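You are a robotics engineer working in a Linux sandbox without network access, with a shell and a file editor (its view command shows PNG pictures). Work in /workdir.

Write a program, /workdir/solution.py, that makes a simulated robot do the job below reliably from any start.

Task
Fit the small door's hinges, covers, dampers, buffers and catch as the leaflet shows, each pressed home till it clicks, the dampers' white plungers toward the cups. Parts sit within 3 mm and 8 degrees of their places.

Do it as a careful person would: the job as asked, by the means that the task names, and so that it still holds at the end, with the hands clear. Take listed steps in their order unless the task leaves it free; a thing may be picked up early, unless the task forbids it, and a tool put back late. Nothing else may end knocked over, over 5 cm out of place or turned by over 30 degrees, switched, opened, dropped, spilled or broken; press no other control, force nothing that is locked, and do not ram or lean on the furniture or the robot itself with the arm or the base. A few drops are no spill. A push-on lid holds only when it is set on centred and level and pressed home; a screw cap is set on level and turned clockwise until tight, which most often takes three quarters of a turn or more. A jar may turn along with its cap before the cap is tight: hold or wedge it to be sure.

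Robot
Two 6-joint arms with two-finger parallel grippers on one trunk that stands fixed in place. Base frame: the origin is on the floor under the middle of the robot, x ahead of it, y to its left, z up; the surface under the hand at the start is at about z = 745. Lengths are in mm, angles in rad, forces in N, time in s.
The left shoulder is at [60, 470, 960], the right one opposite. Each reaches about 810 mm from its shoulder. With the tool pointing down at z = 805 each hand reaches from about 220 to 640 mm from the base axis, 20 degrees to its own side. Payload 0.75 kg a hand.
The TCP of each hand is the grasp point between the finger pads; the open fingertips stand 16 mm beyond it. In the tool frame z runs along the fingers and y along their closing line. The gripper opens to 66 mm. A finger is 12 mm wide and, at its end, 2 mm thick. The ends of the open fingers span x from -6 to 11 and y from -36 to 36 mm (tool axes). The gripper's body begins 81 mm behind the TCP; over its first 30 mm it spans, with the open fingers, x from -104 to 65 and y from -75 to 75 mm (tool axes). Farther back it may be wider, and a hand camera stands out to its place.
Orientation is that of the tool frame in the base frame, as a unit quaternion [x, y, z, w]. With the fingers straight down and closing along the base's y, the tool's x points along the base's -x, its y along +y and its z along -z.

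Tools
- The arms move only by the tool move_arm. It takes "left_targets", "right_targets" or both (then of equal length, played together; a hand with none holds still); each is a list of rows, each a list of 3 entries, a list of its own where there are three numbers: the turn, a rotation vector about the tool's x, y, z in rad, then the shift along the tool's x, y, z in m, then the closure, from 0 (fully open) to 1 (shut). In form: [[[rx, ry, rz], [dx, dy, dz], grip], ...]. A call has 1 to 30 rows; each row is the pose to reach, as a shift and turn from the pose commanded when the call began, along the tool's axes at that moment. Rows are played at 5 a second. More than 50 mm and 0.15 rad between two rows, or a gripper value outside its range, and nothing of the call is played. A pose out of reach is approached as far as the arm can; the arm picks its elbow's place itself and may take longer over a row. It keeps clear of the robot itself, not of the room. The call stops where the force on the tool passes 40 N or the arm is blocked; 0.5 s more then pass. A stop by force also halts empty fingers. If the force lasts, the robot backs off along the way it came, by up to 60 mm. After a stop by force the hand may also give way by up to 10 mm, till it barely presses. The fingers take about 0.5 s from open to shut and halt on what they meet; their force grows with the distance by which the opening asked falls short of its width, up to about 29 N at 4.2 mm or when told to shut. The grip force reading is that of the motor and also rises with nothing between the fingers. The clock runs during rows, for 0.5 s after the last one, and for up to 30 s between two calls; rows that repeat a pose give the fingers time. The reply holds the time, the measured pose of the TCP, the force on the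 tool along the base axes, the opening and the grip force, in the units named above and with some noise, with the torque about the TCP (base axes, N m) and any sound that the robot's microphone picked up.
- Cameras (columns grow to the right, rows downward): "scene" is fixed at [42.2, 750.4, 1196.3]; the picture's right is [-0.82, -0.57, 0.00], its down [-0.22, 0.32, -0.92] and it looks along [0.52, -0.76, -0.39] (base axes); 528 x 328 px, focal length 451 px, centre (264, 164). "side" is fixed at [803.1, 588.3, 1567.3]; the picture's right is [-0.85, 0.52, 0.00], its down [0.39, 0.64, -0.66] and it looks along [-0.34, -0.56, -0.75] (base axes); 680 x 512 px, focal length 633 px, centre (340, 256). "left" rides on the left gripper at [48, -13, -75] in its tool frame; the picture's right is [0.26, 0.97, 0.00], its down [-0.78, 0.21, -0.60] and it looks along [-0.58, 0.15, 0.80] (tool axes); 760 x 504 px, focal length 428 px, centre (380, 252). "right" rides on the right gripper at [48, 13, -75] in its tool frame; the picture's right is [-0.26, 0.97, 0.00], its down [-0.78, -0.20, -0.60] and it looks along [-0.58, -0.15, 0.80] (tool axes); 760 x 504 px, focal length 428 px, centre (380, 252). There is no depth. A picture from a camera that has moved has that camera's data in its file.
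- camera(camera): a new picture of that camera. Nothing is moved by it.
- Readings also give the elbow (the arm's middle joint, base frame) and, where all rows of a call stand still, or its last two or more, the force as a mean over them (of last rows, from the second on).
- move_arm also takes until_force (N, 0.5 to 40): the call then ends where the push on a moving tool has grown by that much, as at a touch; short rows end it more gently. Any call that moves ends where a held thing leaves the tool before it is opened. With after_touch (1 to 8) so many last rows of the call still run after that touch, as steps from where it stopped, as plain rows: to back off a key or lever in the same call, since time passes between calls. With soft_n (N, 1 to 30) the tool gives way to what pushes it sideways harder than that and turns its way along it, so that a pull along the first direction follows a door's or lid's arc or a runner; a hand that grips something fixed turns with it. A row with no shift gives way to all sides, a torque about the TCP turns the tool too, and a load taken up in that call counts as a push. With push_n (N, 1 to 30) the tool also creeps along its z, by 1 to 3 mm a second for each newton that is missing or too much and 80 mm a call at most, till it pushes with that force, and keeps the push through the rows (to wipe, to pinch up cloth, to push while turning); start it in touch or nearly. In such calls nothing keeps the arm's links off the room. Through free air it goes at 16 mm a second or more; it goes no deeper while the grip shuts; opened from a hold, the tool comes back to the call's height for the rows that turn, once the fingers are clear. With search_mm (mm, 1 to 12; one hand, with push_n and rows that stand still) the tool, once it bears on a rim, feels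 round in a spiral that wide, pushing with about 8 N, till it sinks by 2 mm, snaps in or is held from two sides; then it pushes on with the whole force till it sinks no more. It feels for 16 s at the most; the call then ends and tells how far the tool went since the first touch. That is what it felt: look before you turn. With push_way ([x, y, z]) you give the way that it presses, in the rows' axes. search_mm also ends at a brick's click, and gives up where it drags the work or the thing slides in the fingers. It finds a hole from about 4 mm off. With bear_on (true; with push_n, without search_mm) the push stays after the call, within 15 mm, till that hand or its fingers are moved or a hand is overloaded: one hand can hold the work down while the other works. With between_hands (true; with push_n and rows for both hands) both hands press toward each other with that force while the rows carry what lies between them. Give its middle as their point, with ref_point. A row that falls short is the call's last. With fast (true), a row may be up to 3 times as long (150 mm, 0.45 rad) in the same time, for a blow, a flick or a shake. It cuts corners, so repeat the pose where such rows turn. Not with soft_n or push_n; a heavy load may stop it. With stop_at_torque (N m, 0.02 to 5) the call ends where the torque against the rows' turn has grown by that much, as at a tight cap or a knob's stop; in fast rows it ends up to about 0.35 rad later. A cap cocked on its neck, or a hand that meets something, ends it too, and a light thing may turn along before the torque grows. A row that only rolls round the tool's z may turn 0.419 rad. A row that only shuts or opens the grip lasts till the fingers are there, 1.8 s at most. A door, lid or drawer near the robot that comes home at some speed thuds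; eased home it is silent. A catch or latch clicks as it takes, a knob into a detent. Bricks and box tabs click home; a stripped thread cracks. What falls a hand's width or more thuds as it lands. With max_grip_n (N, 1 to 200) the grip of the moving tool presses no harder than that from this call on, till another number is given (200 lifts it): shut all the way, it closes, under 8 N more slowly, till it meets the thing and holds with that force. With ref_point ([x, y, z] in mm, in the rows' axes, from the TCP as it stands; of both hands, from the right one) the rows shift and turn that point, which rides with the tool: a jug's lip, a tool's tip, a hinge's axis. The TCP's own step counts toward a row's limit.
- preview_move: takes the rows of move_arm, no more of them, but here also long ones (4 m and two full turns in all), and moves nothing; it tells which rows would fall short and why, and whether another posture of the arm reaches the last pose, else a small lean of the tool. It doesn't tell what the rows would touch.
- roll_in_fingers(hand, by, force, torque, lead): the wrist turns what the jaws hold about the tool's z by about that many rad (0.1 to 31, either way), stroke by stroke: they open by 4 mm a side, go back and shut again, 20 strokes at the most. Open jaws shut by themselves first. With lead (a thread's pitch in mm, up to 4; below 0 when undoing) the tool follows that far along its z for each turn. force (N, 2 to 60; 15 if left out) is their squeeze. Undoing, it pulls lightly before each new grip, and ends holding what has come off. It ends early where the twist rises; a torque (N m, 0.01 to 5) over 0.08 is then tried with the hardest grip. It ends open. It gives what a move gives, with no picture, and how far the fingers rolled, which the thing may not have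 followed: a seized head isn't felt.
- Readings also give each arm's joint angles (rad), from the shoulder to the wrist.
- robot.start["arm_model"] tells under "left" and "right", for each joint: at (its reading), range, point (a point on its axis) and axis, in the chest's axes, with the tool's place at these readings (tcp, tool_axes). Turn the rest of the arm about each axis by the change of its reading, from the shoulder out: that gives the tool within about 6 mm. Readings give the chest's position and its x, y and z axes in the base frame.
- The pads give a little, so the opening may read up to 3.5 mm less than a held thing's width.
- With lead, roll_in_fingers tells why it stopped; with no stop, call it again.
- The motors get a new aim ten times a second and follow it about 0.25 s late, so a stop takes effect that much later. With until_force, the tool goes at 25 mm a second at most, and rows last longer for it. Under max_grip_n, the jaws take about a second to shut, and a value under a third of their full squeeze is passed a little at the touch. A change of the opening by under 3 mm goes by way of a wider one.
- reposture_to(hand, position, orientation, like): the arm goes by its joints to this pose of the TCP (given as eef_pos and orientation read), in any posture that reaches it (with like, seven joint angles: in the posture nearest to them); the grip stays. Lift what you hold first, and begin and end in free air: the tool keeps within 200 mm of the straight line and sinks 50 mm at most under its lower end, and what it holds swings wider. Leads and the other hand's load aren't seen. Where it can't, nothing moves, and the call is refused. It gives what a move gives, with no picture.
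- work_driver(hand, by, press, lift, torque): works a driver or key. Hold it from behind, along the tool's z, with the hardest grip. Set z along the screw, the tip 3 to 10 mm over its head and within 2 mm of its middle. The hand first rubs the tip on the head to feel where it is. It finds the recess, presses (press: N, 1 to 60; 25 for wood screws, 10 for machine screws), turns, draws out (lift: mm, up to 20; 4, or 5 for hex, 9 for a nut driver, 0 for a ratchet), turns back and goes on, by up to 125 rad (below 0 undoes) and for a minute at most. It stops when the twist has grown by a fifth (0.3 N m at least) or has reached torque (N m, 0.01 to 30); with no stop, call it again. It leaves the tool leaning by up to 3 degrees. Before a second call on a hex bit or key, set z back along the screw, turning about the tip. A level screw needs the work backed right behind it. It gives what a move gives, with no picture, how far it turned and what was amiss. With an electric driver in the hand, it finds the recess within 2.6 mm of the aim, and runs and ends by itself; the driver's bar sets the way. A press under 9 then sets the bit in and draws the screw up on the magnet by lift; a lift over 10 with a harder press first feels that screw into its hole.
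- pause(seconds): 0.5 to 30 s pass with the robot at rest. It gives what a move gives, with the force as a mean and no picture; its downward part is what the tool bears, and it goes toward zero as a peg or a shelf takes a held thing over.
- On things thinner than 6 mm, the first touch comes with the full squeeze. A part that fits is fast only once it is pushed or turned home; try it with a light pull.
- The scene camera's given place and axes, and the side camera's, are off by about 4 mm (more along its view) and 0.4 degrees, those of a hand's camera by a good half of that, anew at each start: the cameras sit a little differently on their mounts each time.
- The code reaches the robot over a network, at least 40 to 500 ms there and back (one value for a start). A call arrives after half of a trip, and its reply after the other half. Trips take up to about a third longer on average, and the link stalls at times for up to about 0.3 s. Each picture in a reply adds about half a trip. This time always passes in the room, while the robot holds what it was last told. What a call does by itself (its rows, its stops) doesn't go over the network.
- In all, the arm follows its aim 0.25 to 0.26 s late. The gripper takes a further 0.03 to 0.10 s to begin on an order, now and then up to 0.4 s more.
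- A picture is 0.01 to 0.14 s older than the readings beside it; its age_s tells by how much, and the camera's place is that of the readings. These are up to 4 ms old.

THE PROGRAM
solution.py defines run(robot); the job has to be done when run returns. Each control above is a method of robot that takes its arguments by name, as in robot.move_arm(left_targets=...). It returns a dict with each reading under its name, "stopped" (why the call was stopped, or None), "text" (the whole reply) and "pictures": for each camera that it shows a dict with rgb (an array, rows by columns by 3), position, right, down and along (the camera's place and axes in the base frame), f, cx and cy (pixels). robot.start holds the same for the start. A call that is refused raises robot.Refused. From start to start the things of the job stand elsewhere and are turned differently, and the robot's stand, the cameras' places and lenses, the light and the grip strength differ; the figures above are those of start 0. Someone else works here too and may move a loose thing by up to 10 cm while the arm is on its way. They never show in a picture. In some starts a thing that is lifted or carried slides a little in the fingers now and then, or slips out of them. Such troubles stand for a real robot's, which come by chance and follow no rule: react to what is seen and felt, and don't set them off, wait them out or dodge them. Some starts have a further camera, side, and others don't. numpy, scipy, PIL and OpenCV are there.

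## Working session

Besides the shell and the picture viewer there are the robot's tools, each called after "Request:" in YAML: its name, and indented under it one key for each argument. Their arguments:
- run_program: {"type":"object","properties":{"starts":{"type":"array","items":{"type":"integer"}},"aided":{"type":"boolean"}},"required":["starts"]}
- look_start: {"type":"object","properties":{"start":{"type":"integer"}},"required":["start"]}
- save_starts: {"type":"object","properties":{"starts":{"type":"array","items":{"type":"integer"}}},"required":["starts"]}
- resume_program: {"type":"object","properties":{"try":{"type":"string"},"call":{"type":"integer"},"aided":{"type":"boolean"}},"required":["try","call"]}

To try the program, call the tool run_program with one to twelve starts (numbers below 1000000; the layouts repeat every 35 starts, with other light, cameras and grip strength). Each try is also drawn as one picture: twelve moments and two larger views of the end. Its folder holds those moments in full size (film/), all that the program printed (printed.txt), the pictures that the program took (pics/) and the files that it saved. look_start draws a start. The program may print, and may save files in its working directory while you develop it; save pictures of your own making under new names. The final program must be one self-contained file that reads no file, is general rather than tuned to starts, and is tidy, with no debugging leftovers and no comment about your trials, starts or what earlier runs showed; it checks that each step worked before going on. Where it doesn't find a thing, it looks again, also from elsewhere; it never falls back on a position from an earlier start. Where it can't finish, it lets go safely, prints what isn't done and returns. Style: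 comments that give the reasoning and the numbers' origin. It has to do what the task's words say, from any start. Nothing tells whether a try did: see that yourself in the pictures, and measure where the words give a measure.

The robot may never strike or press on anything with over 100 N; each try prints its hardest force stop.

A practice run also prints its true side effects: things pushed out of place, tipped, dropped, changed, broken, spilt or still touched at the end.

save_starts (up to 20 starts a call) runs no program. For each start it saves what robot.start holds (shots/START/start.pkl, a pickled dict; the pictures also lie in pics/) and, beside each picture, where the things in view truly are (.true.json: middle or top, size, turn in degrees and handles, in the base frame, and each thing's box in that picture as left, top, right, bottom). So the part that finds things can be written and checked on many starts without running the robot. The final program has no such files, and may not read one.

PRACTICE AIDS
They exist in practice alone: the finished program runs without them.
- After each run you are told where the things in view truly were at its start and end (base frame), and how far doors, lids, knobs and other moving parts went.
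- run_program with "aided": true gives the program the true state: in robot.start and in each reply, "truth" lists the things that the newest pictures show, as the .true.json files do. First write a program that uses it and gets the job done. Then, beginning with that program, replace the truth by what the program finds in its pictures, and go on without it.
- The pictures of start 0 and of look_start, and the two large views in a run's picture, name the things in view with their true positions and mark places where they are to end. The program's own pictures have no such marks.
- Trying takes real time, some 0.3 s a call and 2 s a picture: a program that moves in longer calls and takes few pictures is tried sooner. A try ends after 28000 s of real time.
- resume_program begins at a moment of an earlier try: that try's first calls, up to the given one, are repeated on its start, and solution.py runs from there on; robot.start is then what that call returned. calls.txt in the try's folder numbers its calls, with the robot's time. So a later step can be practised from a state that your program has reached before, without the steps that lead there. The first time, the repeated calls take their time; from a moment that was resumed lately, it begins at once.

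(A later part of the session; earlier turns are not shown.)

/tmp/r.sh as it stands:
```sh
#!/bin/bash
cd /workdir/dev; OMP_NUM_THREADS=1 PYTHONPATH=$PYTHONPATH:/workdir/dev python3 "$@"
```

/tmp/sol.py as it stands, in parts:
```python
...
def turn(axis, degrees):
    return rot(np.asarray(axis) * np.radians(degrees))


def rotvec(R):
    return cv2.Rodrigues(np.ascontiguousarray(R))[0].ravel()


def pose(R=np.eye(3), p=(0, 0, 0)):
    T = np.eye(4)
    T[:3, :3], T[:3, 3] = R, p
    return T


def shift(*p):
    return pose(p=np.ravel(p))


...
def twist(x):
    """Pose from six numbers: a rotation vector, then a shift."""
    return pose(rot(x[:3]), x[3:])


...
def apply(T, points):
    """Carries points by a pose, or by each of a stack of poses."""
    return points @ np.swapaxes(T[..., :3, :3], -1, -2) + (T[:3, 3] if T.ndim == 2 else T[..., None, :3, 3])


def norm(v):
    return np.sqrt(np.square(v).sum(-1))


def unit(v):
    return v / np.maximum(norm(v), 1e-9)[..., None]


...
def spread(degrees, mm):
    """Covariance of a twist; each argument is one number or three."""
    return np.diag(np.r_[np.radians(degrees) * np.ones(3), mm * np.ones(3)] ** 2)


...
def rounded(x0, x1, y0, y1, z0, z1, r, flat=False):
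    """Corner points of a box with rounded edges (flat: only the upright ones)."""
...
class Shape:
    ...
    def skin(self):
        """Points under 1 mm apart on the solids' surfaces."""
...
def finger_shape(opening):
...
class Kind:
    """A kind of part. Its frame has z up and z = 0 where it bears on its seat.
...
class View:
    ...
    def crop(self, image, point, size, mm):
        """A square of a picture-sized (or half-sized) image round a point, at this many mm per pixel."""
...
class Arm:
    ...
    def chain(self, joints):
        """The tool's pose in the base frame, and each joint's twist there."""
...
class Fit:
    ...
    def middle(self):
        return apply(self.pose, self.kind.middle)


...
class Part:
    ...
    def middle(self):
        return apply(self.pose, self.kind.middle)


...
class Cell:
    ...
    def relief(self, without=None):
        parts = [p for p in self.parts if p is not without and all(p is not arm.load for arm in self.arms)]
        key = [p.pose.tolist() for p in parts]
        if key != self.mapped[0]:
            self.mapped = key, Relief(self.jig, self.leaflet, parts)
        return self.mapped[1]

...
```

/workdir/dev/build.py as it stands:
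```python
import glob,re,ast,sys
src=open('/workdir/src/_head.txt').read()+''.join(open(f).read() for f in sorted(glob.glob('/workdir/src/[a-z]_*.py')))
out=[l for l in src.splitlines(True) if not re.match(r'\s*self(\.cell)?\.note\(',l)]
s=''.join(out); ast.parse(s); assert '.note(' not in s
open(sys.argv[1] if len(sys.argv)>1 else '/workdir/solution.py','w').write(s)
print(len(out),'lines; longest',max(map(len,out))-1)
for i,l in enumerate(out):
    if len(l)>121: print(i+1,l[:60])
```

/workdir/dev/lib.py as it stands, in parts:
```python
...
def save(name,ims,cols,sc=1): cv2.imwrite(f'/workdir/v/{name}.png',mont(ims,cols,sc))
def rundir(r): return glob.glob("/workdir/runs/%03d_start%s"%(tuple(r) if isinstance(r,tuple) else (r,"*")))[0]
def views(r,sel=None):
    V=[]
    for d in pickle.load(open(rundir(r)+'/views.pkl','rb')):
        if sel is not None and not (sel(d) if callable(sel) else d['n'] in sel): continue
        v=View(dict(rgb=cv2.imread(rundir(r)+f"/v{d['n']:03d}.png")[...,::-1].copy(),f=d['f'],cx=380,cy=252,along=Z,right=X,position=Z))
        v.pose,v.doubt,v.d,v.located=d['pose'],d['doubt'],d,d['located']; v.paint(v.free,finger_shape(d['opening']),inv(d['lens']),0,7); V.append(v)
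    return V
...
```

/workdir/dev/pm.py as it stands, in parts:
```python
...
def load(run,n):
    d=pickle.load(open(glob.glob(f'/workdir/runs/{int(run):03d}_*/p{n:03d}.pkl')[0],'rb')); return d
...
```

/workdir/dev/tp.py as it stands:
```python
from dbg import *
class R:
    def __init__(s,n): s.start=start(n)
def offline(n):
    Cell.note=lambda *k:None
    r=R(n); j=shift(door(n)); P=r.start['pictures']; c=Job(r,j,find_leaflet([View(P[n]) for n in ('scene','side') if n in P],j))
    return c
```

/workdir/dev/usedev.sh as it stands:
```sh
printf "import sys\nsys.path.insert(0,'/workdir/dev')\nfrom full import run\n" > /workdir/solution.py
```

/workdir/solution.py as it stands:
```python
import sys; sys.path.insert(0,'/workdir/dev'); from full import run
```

```bash
cd /workdir/dev; cat > /tmp/a.py <<'E'
from tp import *
c=offline(3)
np.set_printoptions(precision=1)
for d in sorted(glob.glob('/workdir/runs/022_*'))[:3]:
    S=pickle.load(open(d+'/steps.pkl','rb'))
    for i,(name,lab,n,q0,a0,a1,q1,F,t) in enumerate(S[:-2]):
        if n==4 and np.abs(a1-a0).max()<1e-9:
            arm=c.arms[name=='right']
            def dd(a,b):
                A,B=arm.chain(a)[0],arm.chain(b)[0]; return np.r_[np.degrees(rotvec(B[:3,:3]@A[:3,:3].T)),(B-A)[:3,3]]
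            r=S[i+1]; l=S[i+2]
            print(d[-2:],lab[:14].ljust(14),'F0',S[i-1][7],'open',dd(q0,q1),F,'relax',dd(r[3],r[6])[3:],'line err',dd(l[5],l[6]),l[2])
E
/tmp/r.sh /tmp/a.py
```

```text
35 left hinge 1   F0 [-9.9 10.1 11.3] open [ 0.3  0.2  0.  -1.3  0.9 -0.7] [-2.   2.  -0.2] relax [ 1.2 -1.7 -1.3] line err [-0.8 -0.5 -0.3  1.1 -1.7  0.8] 8
35 right hinge 1  F0 [-2.1 -2.3  2.1] open [ 0.1  0.  -0.1  0.1  0.1 -3. ] [-0.3 -0.2  0.9] relax [0.1 0.2 0.3] line err [-0.1 -0.1  0.1 -0.2  0.2 -1.2] 8
35 left cover 2   F0 [-0.9  0.3 -0.2] open [ 0.   0.   0.  -0.  -0.1  0.5] [ 0.2  0.  -0.1] relax [ 2.3 -1.1  8.7] line err [-0.3 -0.7 -0.   2.6 -0.5 10.7] 8
35 left cover 3   F0 [ 1.1 -0.4 -0.9] open [-0.1 -0.1 -0.1  0.9 -0.6  3.9] [-1.6  0.4 -0.6] relax [-0.1  0.2 -1. ] line err [-0.1 -0.5 -0.3  0.6 -0.1  4.8] 8
35 left cover 3   F0 [-0.4  0.1 -4.6] open [ 0.1  0.1  0.1  0.5  0.5 -0.9] [ 1.2 -0.7 -0.5] relax [ 0.1 -1.   5.4] line err [-0.3 -0.2 -0.4  1.3 -1.3  9.4] 8
35 right cover 1  F0 [-3.5  0.9 -0.3] open [-0.5 -0.2  0.2  1.3 -1.8 -0.4] [-3.5 -1.6  0.6] relax [-0.1 -0.8 -0. ] line err [-0.3  0.2  0.2 -0.7 -1.1 -2.2] 8
35 left damper 2  F0 [-1.5  2.2  4.6] open [ 0.  -0.1 -0.1  0.1 -0.7 -0.1] [-1.5  1.3  3.7] relax [-0.  -0.2 -0. ] line err [-0.4 -0.5 -0.   2.1 -1.8  4.4] 8
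35 left damper 2  F0 [ 1.5 -1.6  3. ] open [-0.   0.1  0.   0.1  0.3 -0.4] [-1.   1.4 -0.2] relax [-0.2  0.4  0.1] line err [ 0.2 -0.1  0.3  0.5  0.7  1. ] 8
38 left hinge 1   F0 [-1.5 -0.1  9.4] open [ 0.2 -0.1  0.1  0.7  1.4 -6.1] [ 0.3 -1.1  2.4] relax [ 2.6 -2.2  4.7] line err [-0.7 -0.6 -0.1  3.7 -2.3  3.9] 8
38 right hinge 1  F0 [1.4 1.8 5.3] open [ 0.1  0.1 -0.  -0.4  0.2  0.1] [1.2 1.  0.7] relax [-0.4 -0.8 -0.3] line err [-0.1 -0.  -0.6 -0.5 -0.2 -4. ] 8
38 left cover 1   F0 [ 5.2 -3.2  3. ] open [ 0.2  0.3  0.1 -0.5  1.6 -0.3] [ 0.9 -0.7  2.2] relax [-1.2  0.9 -1.7] line err [ 0.   0.5  0.1 -2.   1.3 -2.5] 8
38 right cover 1  F0 [-3.  -1.9  4.9] open [-0.2 -0.   0.3  0.2 -0.5 -0. ] [ 0.2 -0.2  0.5] relax [1.7 0.4 1.3] line err [ 0.4 -0.6 -0.2  2.5  1.2  0.7] 8
38 left damper 1  F0 [-1.6  5.5  5.8] open [ 0.1  0.5 -0.2 -3.  -1.5 -4.6] [-1.2  2.2  1.6] relax [ 0.3 -1.2  1.2] line err [-0.2  0.1 -0.1  0.8 -2.3 -1.5] 8
38 right damper 1 F0 [1.7 1.8 6.8] open [-0.   0.1  0.  -0.3  0.1 -0.1] [1.2 1.3 0.4] relax [ 0.4 -0.7 -0. ] line err [-0.1  0.1 -0.3 -1.1 -1.3  0.7] 8
38 left buffer 1  F0 [3.6 3.3 6.7] open [ 0.2  0.  -0.  -0.   0.1  0.2] [-0.1 -0.1  0.3] relax [ 0.3  0.1 -0.4] line err [ 0.5 -0.3  0.4  1.4  1.5  2.6] 8
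38 left buffer 2  F0 [ 4.2 -3.2  0.3] open [ 0.4  0.6  0.  -1.1  1.7  1.3] [-1.8  1.2  1.4] relax [0.2 0.6 2.9] line err [0.4 0.1 0.1 1.8 1.3 2.4] 8
38 right buffer 1 F0 [-3.8  4.7  4.1] open [-0.1 -0.2 -0.1  0.5 -0.6 -1.7] [-1.7  2.5  2.4] relax [-0.  -0.1  0. ] line err [-0.1 -0.3 -0.1  0.1 -0.6 -0.5] 8
38 right buffer 2 F0 [-4.7  1.6  5.8] open [ 0.1 -0.1  0.   0.9  0.  -0.8] [-3.1  0.2  1.8] relax [ 0.5  0.8 -0.1] line err [ 0.1 -0.3  0.3  0.9  0.3  2.2] 8
39 left hinge 1   F0 [-4.  -4.7  5.2] open [-0.5  0.5  0.2 -1.5 -1.7 -9.8] [-0.2  0.1  1. ] relax [1.5 1.6 5.6] line err [-0.1 -0.5 -0.1  1.2 -0.3  1.4] 8
39 right hinge 1  F0 [0.6 0.9 8.5] open [-0.1  0.1 -0.  -0.5 -0.  -0.7] [-0.8 -1.4  1.6] relax [ 1.   0.1 -0.4] line err [ 0.1 -0.4  0.   1.1 -1.1 -0.5] 8
39 right hinge 2  F0 [-0.  -2.3  5.6] open [-0.1  0.1  0.5 -2.3  2.4 -3.5] [-0.8 -1.1  1.6] relax [-0.6  1.3 -0.2] line err [ 0.4 -0.5  0.2  1.9  1.9  0.9] 8
39 left cover 1   F0 [ 1.5 -0.6  5.7] open [-0.2 -0.2  0.   0.3 -0.7 -0.1] [ 1.2 -1.4  0.4] relax [-0.4  0.4 -1.7] line err [ 0.2  0.1  0.5 -0.1  0.4 -3.7] 8
39 right cover 1  F0 [ 1.   1.7 14.9] open [ 0.2 -0.2 -0.1  0.   0.4 -1.4] [ 0.5  0.9 10. ] relax [ 0.1  0.1 -0.1] line err [ 0.2 -0.2 -0.  -1.1 -1.  -3.9] 8
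39 right cover 4  F0 [-0.4 -0.7 13.7] open [ 0.2 -0.3  0.1  1.6  0.   0.1] [ 0.2 -1.2 11.6] relax [0.1 0.2 0.1] line err [-0.2  0.1 -0.1 -0.5 -0.9  0.6] 8
39 left damper 1  F0 [ 1.5 -2.1  2.4] open [ 0.2  0.3 -0.1 -1.1  1.6 -4. ] [-0.5  0.1  1. ] relax [-0.1  0.3  0.7] line err [ 0.  -0.2 -0.1  0.2  0.1 -1.9] 8
39 right damper 1 F0 [-0.5  1.   6. ] open [-0.6  0.3  0.2 -0.6 -1.8 -3.8] [-0.7 -0.4  1.6] relax [-0.  -0.4  0. ] line err [ 0.1 -0.2 -0.3  0.9 -0.2  3. ] 8
39 left buffer 1  F0 [-1.8  1.4  5.3] open [-0.2 -0.2  0.2  0.4 -0.7  0.6] [ 0.3 -0.1  0.5] relax [ 0.2 -0.1  0.6] line err [ 0.4  0.   0.2  0.8  1.1 -4.2] 8
39 right buffer 1 F0 [ 1.1 -0.2  8.1] open [ 0.2  0.1  0.1 -0.1  0.4  0.3] [-0.4  0.9  0.6] relax [ 0.2  0.3 -0.6] line err [ 0.6  0.4 -0.3 -1.   1.3 -6.7] 8
39 right buffer 3 F0 [-2.3  0.1  7.3] open [ 0.2  0.6 -0.  -1.6  1.2 -2.9] [-1.6 -0.2  3.2] relax [-0.4  0.2 -0. ] line err [ 0.1 -0.4  0.   1.8  0.9  3.1] 8
39 right buffer 4 F0 [-4.6 -2.5 12.4] open [ 0.1 -0.1 -0.   0.2  1.1  0.1] [-4.2 -1.6 13.4] relax [1.  0.5 0.7] line err [-0.1 -0.2 -0.1  0.6 -0.2  1.6] 8
39 catch 1        F0 [-0.9 -0.4  4.2] open [ 0.4 -0.  -0.   0.3  0.3 -1. ] [-0.8 -0.1  1.5] relax [-0.2  0.1 -0.1] line err [ 0.2 -0.5 -0.2  0.9  0.7  3.7] 8
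39 catch 2        F0 [-3.9 -3.9  5.9] open [ 0.1  0.1  0.   0.4 -0.3  0. ] [-3.4 -2.8  4.8] relax [-0.5  0.4  0. ] line err [ 0.3 -0.2 -0.2  1.5  0.9  2.6] 8
```

```bash
cd /workdir; cp -r src src_v5
cd dev; cat > /tmp/a.py <<'E'
from tp import *
def cov(xl=6.3,dl=1.5,r=1.8,h=5.6):
    return Kind('cover',[rounded(-8.35, 8.35, -33.85, 33.85, 0, h, r)] + [box(-8.4, 8.4, s * 31.9, s * 34, -1.5, .3) for s in (-1, 1)]+[box(xl,8.4,-32,32,-dl,.3)],[], [Z, -Z], 1.5, [(-.14, .22, -.3), (.04, .05, .12)])
K=cov()
c=offline(12); rel=c.relief()
sets=[]
def rv(r):
    lines=open(rundir(r)+'/log.txt').read().split('\n')
    import re
    for i,l in enumerate(lines):
        if '* located cover' in l:
            nn=[int(x.split()[1]) for x in lines[:i] if x.startswith('  look')][-3:]
            m=re.findall(r'\[([^\]]*)\]',l); T=twist(np.r_[np.radians(np.array(m[-1].split(),float)),np.array(m[-2].split(),float)])
            yield r,nn,T
if __name__=='__main__':
  for r in [(22,s) for s in (35,38,39,43,47,55)]+[(20,s) for s in (0,2,3,4,5,6,7,8,12,19,28,34)]:
    for r,nn,T in rv(r):
        if abs(T[0,3]+60)<5: continue
        V=views(r,nn); mid=apply(T,K.middle); out=[]
        for v in V: v.blockers=[(JIG,inv(v.pose))]
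        al=T[:3,1]*np.sign(T[1,1])
        for up in (1,-1):
            for fl in (1,-1):
                y=fl*al; x=unit(np.cross(y,up*Z)); R=np.c_[x,y,np.cross(x,y)]; g=pose(R,mid-R@K.middle)
                g=shift(0,0,-rel.gap(apply(g,K.skin[::3])*1,0))@g
                f=Fit(K,g,V,(2,1.4,1,.7,.5),(g,spread([3,1,5],[3,3,.4])))
                out.append(f)
        print(r,mid.round(),' '.join('%.2f/%3d'%(f.share,f.merit) for f in out),np.argmax([f.merit for f in out]),np.argmax([f.share for f in out]),out[0].middle[2].round(1))
E
/tmp/r.sh /tmp/a.py
```

```text
(22, 35) [ 17. 245.  -8.] 0.85/ 98 0.71/ 59 0.56/  4 0.50/-18 0 0 -7.7
(22, 35) [ 17. 245.  -8.] 0.85/ 91 0.72/ 58 0.56/  4 0.48/-24 0 0 -7.6
(22, 35) [ 20. 247.  -8.] 0.81/ 82 0.75/ 68 0.52/-11 0.43/-44 0 0 -7.6
(22, 35) [  17. -245.   -8.] 0.86/ 86 0.77/ 81 0.57/  8 0.49/-17 0 0 -7.9
(22, 38) [ 17. 245.  -8.] 0.81/ 79 0.79/ 84 0.58/ 15 0.53/ -5 1 0 -7.7
(22, 38) [  17. -245.   -8.] 0.79/ 77 0.78/ 82 0.56/  5 0.54/ -4 1 0 -7.7
(22, 39) [ 17. 245.  -8.] 0.89/133 0.84/122 0.65/ 50 0.63/ 32 0 0 -7.7
(22, 39) [  17. -245.   -8.] 0.78/ 73 0.76/ 73 0.51/-17 0.50/-17 0 0 -7.8
(22, 43) [ 17. 245.  -8.] 0.84/ 99 0.74/ 71 0.59/ 16 0.56/  3 0 0 -7.5
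(22, 43) [-226.  244.  -28.] 0.69/ 48 0.70/ 51 0.59/ 16 0.70/ 68 3 3 -27.4
(22, 43) [  17. -245.   -8.] 0.84/101 0.74/ 69 0.61/ 25 0.58/ 14 0 0 -7.8
(22, 47) [ 17. 245.  -8.] 0.78/ 75 0.80/ 92 0.53/ -7 0.52/ -9 1 1 -7.7
(22, 47) [  17. -245.   -8.] 0.80/ 92 0.80/ 98 0.54/ -4 0.49/-24 1 0 -7.8
(22, 47) [-215.   -0.  -26.] 0.87/117 0.83/102 0.73/ 78 0.64/ 36 0 0 -27.0
(22, 47) [ 50. 231. -14.] 0.69/ 38 0.69/ 37 0.61/ 29 0.54/ -2 0 0 -16.2
(22, 47) [-215.   -2.  -26.] 0.82/102 0.76/ 78 0.84/129 0.70/ 67 2 2 -26.6
(22, 55) [ 17. 245.  -8.] 0.81/ 77 0.72/ 67 0.56/  3 0.40/-47 0 0 -7.8
(22, 55) [  17. -245.   -8.] 0.71/ 53 0.63/ 28 0.56/  5 0.44/-45 0 0 -7.7
(20, 0) [ 17. 245.  -8.] 0.87/108 0.75/ 78 0.60/ 23 0.53/ -7 0 0 -7.7
(20, 0) [  17. -245.   -8.] 0.87/ 94 0.78/ 91 0.55/  0 0.45/-33 0 0 -7.9
(20, 2) [ 17. 245.  -8.] 0.81/ 91 0.69/ 52 0.64/ 43 0.49/-23 0 0 -7.7
(20, 3) [ 17. 245.  -8.] 0.86/ 90 0.78/ 90 0.59/ 18 0.47/-25 0 0 -7.7
(20, 3) [  17. -245.   -8.] 0.81/ 80 0.80/ 84 0.55/ -1 0.51/-15 1 0 -7.8
(20, 4) [ 17. 245.  -8.] 0.81/ 97 0.69/ 57 0.58/ 14 0.48/-29 0 0 -7.7
(20, 4) [  17. -245.   -8.] 0.81/ 88 0.82/ 97 0.54/ -2 0.52/-10 1 1 -7.8
(20, 5) [  17. -245.   -8.] 0.83/ 91 0.80/ 90 0.50/-22 0.53/ -9 0 0 -7.9
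(20, 6) [ 17. 245.  -8.] 0.84/107 0.77/ 89 0.56/  5 0.58/ 11 0 0 -7.8
(20, 7) [ 17. 245.  -8.] 0.85/ 91 0.78/ 92 0.59/ 17 0.47/-25 1 0 -7.7
(20, 7) [  17. -245.   -8.] 0.83/ 87 0.82/ 91 0.56/  2 0.51/-13 1 0 -7.9
(20, 8) [ 17. 245.  -8.] 0.87/ 99 0.79/ 98 0.56/  5 0.54/ -2 0 0 -7.6
(20, 8) [  17. -245.   -8.] 0.85/ 98 0.75/ 69 0.61/ 24 0.57/  9 0 0 -7.7
(20, 12) [ 17. 245.  -8.] 0.76/ 71 0.77/ 78 0.58/ 14 0.48/-29 1 1 -7.8
(20, 12) [  17. -245.   -8.] 0.77/ 76 0.78/ 85 0.54/ -4 0.52/-10 1 1 -7.8
(20, 19) [ 17. 245.  -8.] 0.84/ 93 0.81/ 91 0.65/ 43 0.51/-15 0 0 -7.7
(20, 19) [  17. -245.   -8.] 0.87/ 99 0.79/ 98 0.60/ 28 0.52/-11 0 0 -7.8
(20, 28) [ 17. 245.  -8.] 0.78/ 72 0.75/ 69 0.55/  1 0.47/-28 0 0 -7.7
(20, 28) [  17. -245.   -8.] 0.85/ 94 0.77/ 90 0.60/ 24 0.51/-14 0 0 -7.8
(20, 34) [ 17. 245.  -8.] 0.86/ 92 0.80/ 95 0.57/ 12 0.48/-22 1 0 -7.8
(20, 34) [  17. -245.   -8.] 0.84/ 93 0.84/ 98 0.59/ 15 0.57/  6 1 0 -7.8
```

```bash
cd /workdir/dev; cat > cov.py <<'E'
from tp import *
import re
def cov(xl=6.3,dl=1.5,r=1.8,h=5.6,w=8.35):
    return Kind('cover',[rounded(-w, w, -33.85, 33.85, 0, h, r)] + [box(-8.4, 8.4, s * 31.9, s * 34, -1.5, .3) for s in (-1, 1)]+[box(xl,8.4,-32,32,-dl,.3)],[], [Z, -Z], 1.5, [(-.14, .22, -.3), (.04, .05, .12)])
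def holds():
  for r in [(22,s) for s in (35,38,39,43,47,55)]+[(20,s) for s in (0,2,3,4,5,6,7,8,12,19,28,34)]:
    lines=open(rundir(r)+'/log.txt').read().split('\n'); L=pickle.load(open(rundir(r)+'/views.pkl','rb')); new=False
    for i,l in enumerate(lines):
        if '* located cover' in l:
            new=True; m=re.findall(r'\[([^\]]*)\]',l); R0=rot(np.radians(np.array(m[-1].split(),float))); p0=np.array(m[-2].split(),float)
        if '* hold cover' in l and new and len(re.findall(r'\[([^\]]*)\]',l)[0].split())==2:
            new=False
            nn=[int(x.split()[1]) for x in lines[:i] if x.startswith('  look')][-2:]
            V=views(r,nn); name=V[0].d['h']; t,o,hold=V[1].d['tools'][name]
            m=re.findall(r'\[([^\]]*)\]',l); T=t@hold@twist(np.r_[np.radians(np.array(m[3].split(),float)),np.array(m[2].split(),float)])
            V[1].blockers=[(finger_shape(o),inv(V[1].pose)@t),(BODY,inv(V[1].pose)@t)]+[(HINGE.shape,inv(V[1].pose)@P) for k,P in V[1].d['parts'] if k=='hinge']
            if T[0,0]<0: T=T@pose(turn(Z,180))
            tr='?' if abs(p0[0]-17)>5 else int((R0[0,0]>0)!=((t@hold)[0,0]>0))
            yield r,V,T,tr
E
cat > /tmp/a.py <<'E'
from cov import *
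K=cov(); ims=[]
for r,V,T,tr in holds():
    out=[]
    for R in (np.eye(3),turn(Z,180),turn(Y,180),turn(X,180)):
        g=T@shift(K.middle)@pose(R)@shift(-K.middle)
        out.append(Fit(K,g,V,(2,1.4,1,.7,.5,.5),(g,spread([4,1,1],1.5))))
    e=V[1].pose[:3,3]-T[:3,3]
    print(r,tr,' '.join('%.2f/%3d'%(f.share,f.merit) for f in out),np.argmax([f.merit for f in out]),np.argmax([f.share for f in out]),unit(e).round(1),int(norm(e)))
    if r[0]==22 and len(ims)<16:
        for v in V: ims.append(np.clip(1.4*crop(v,out[0].middle,36,400),0,255).astype('u1')); cv2.putText(ims[-1],f'{r} {tr}',(4,20),0,.7,(0,0,255),2)
save('a',ims,4)
E
/tmp/r.sh /tmp/a.py
```

```text
(22, 35) 1 0.64/ 11 0.63/ 11 0.47/-12 0.55/  0 1 0 [-0.1 -0.9  0.5] 273
(22, 35) 1 0.81/ 42 0.79/ 34 0.63/ 13 0.58/  7 0 0 [-0.1  0.9  0.5] 276
(22, 38) 0 0.86/ 56 0.83/ 44 0.63/ 14 0.59/  9 0 0 [-0.3 -0.9  0.4] 236
(22, 38) 0 0.79/ 40 0.79/ 35 0.69/ 21 0.65/ 22 0 0 [-0.   0.9  0.5] 278
(22, 39) 0 0.89/ 58 0.88/ 48 0.73/ 29 0.66/ 26 0 0 [-0.1 -0.9  0.5] 279
(22, 39) 1 0.85/ 33 0.80/ 37 0.62/ 14 0.85/ 35 1 3 [-0.1  0.9  0.3] 366
(22, 39) ? 0.85/ 39 0.79/ 33 0.51/ -6 0.53/ -2 0 0 [-0.9  0.3  0.4] 318
(22, 43) 1 0.73/ 30 0.71/ 22 0.67/ 20 0.68/ 30 0 0 [-0.1 -0.9  0.5] 274
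(22, 43) ? 0.77/ 37 0.74/ 26 0.64/ 15 0.73/ 38 3 0 [-0.1 -0.9  0.5] 278
(22, 43) 0 0.82/ 48 0.84/ 43 0.68/ 22 0.64/ 21 0 1 [-0.1  0.9  0.5] 276
(22, 47) ? 0.81/ 34 0.79/ 34 0.52/ -6 0.63/ 12 1 0 [-0.1 -0.8  0.6] 316
(22, 47) ? 0.79/ 41 0.76/ 31 0.73/ 31 0.60/ 11 0 0 [-0.   0.9  0.5] 272
(22, 55) 0 0.82/ 45 0.80/ 35 0.65/ 17 0.64/ 20 0 0 [-0.1 -0.9  0.5] 276
(22, 55) 0 0.86/ 59 0.85/ 43 0.77/ 32 0.62/ 18 0 0 [0.1 0.9 0.5] 234
(20, 0) 1 0.90/ 61 0.84/ 46 0.62/ 13 0.67/ 27 0 0 [-0.1 -0.9  0.5] 233
(20, 0) 0 0.89/ 59 0.86/ 46 0.68/ 22 0.63/ 19 0 0 [-0.3  0.8  0.5] 275
(20, 2) 1 0.92/ 62 0.89/ 48 0.79/ 39 0.64/ 19 0 0 [-0.1 -0.9  0.5] 279
(20, 3) 1 0.89/ 57 0.90/ 50 0.75/ 34 0.68/ 30 0 1 [-0.1 -0.9  0.5] 278
(20, 3) 0 0.86/ 51 0.84/ 41 0.68/ 22 0.61/ 13 0 0 [-0.   0.9  0.5] 275
(20, 4) 1 0.90/ 56 0.87/ 45 0.71/ 26 0.67/ 25 0 0 [-0.1 -0.9  0.5] 275
(20, 4) 1 0.92/ 42 0.91/ 54 0.68/ 27 0.87/ 42 1 0 [0.  0.9 0.3] 370
(20, 4) ? 0.86/ 41 0.88/ 60 0.65/ 25 0.90/ 48 1 3 [-0.9  0.3  0.4] 321
(20, 4) ? 0.91/ 43 0.91/ 54 0.69/ 28 0.88/ 42 1 0 [0.  0.9 0.3] 373
(20, 4) ? 0.89/ 39 0.91/ 53 0.66/ 23 0.86/ 40 1 1 [0.  0.9 0.3] 370
(20, 5) 0 0.85/ 53 0.85/ 45 0.76/ 36 0.62/ 16 0 0 [-0.   0.9  0.5] 234
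(20, 6) 1 0.88/ 53 0.87/ 45 0.72/ 27 0.62/ 14 0 0 [-0.1 -0.9  0.5] 276
(20, 7) 0 0.90/ 60 0.88/ 48 0.73/ 29 0.66/ 25 0 0 [-0.1 -0.9  0.5] 280
(20, 7) 0 0.83/ 49 0.82/ 41 0.60/  9 0.58/  7 0 0 [-0.2  0.9  0.4] 237
(20, 8) 1 0.84/ 52 0.77/ 34 0.61/ 11 0.65/ 21 0 0 [-0.3 -0.8  0.4] 233
(20, 8) 0 0.75/ 35 0.70/ 23 0.73/ 31 0.61/ 14 0 0 [-0.4  0.8  0.5] 273
(20, 12) 0 0.86/ 51 0.82/ 38 0.67/ 20 0.61/ 14 0 0 [-0.1 -0.9  0.5] 275
(20, 12) 0 0.85/ 55 0.79/ 38 0.59/  7 0.60/ 11 0 0 [-0.2  0.9  0.4] 237
(20, 19) 1 0.87/ 54 0.86/ 45 0.74/ 29 0.63/ 19 0 0 [-0.  -0.9  0.5] 273
(20, 19) 0 0.88/ 58 0.88/ 50 0.76/ 35 0.67/ 30 0 1 [-0.1  0.9  0.5] 277
(20, 19) ? 0.83/ 49 0.85/ 44 0.68/ 21 0.65/ 25 0 1 [-0.1  0.9  0.4] 273
(20, 28) 0 0.85/ 49 0.84/ 40 0.70/ 23 0.58/  7 0 0 [-0.  -0.9  0.5] 277
(20, 28) 0 0.85/ 55 0.85/ 46 0.72/ 28 0.62/ 18 0 0 [-0.1  0.9  0.5] 276
(20, 34) 1 0.86/ 52 0.82/ 39 0.71/ 26 0.62/ 15 0 0 [-0.1 -0.9  0.5] 276
(20, 34) 0 0.84/ 50 0.85/ 43 0.69/ 23 0.65/ 23 0 1 [-0.   0.9  0.5] 277
```

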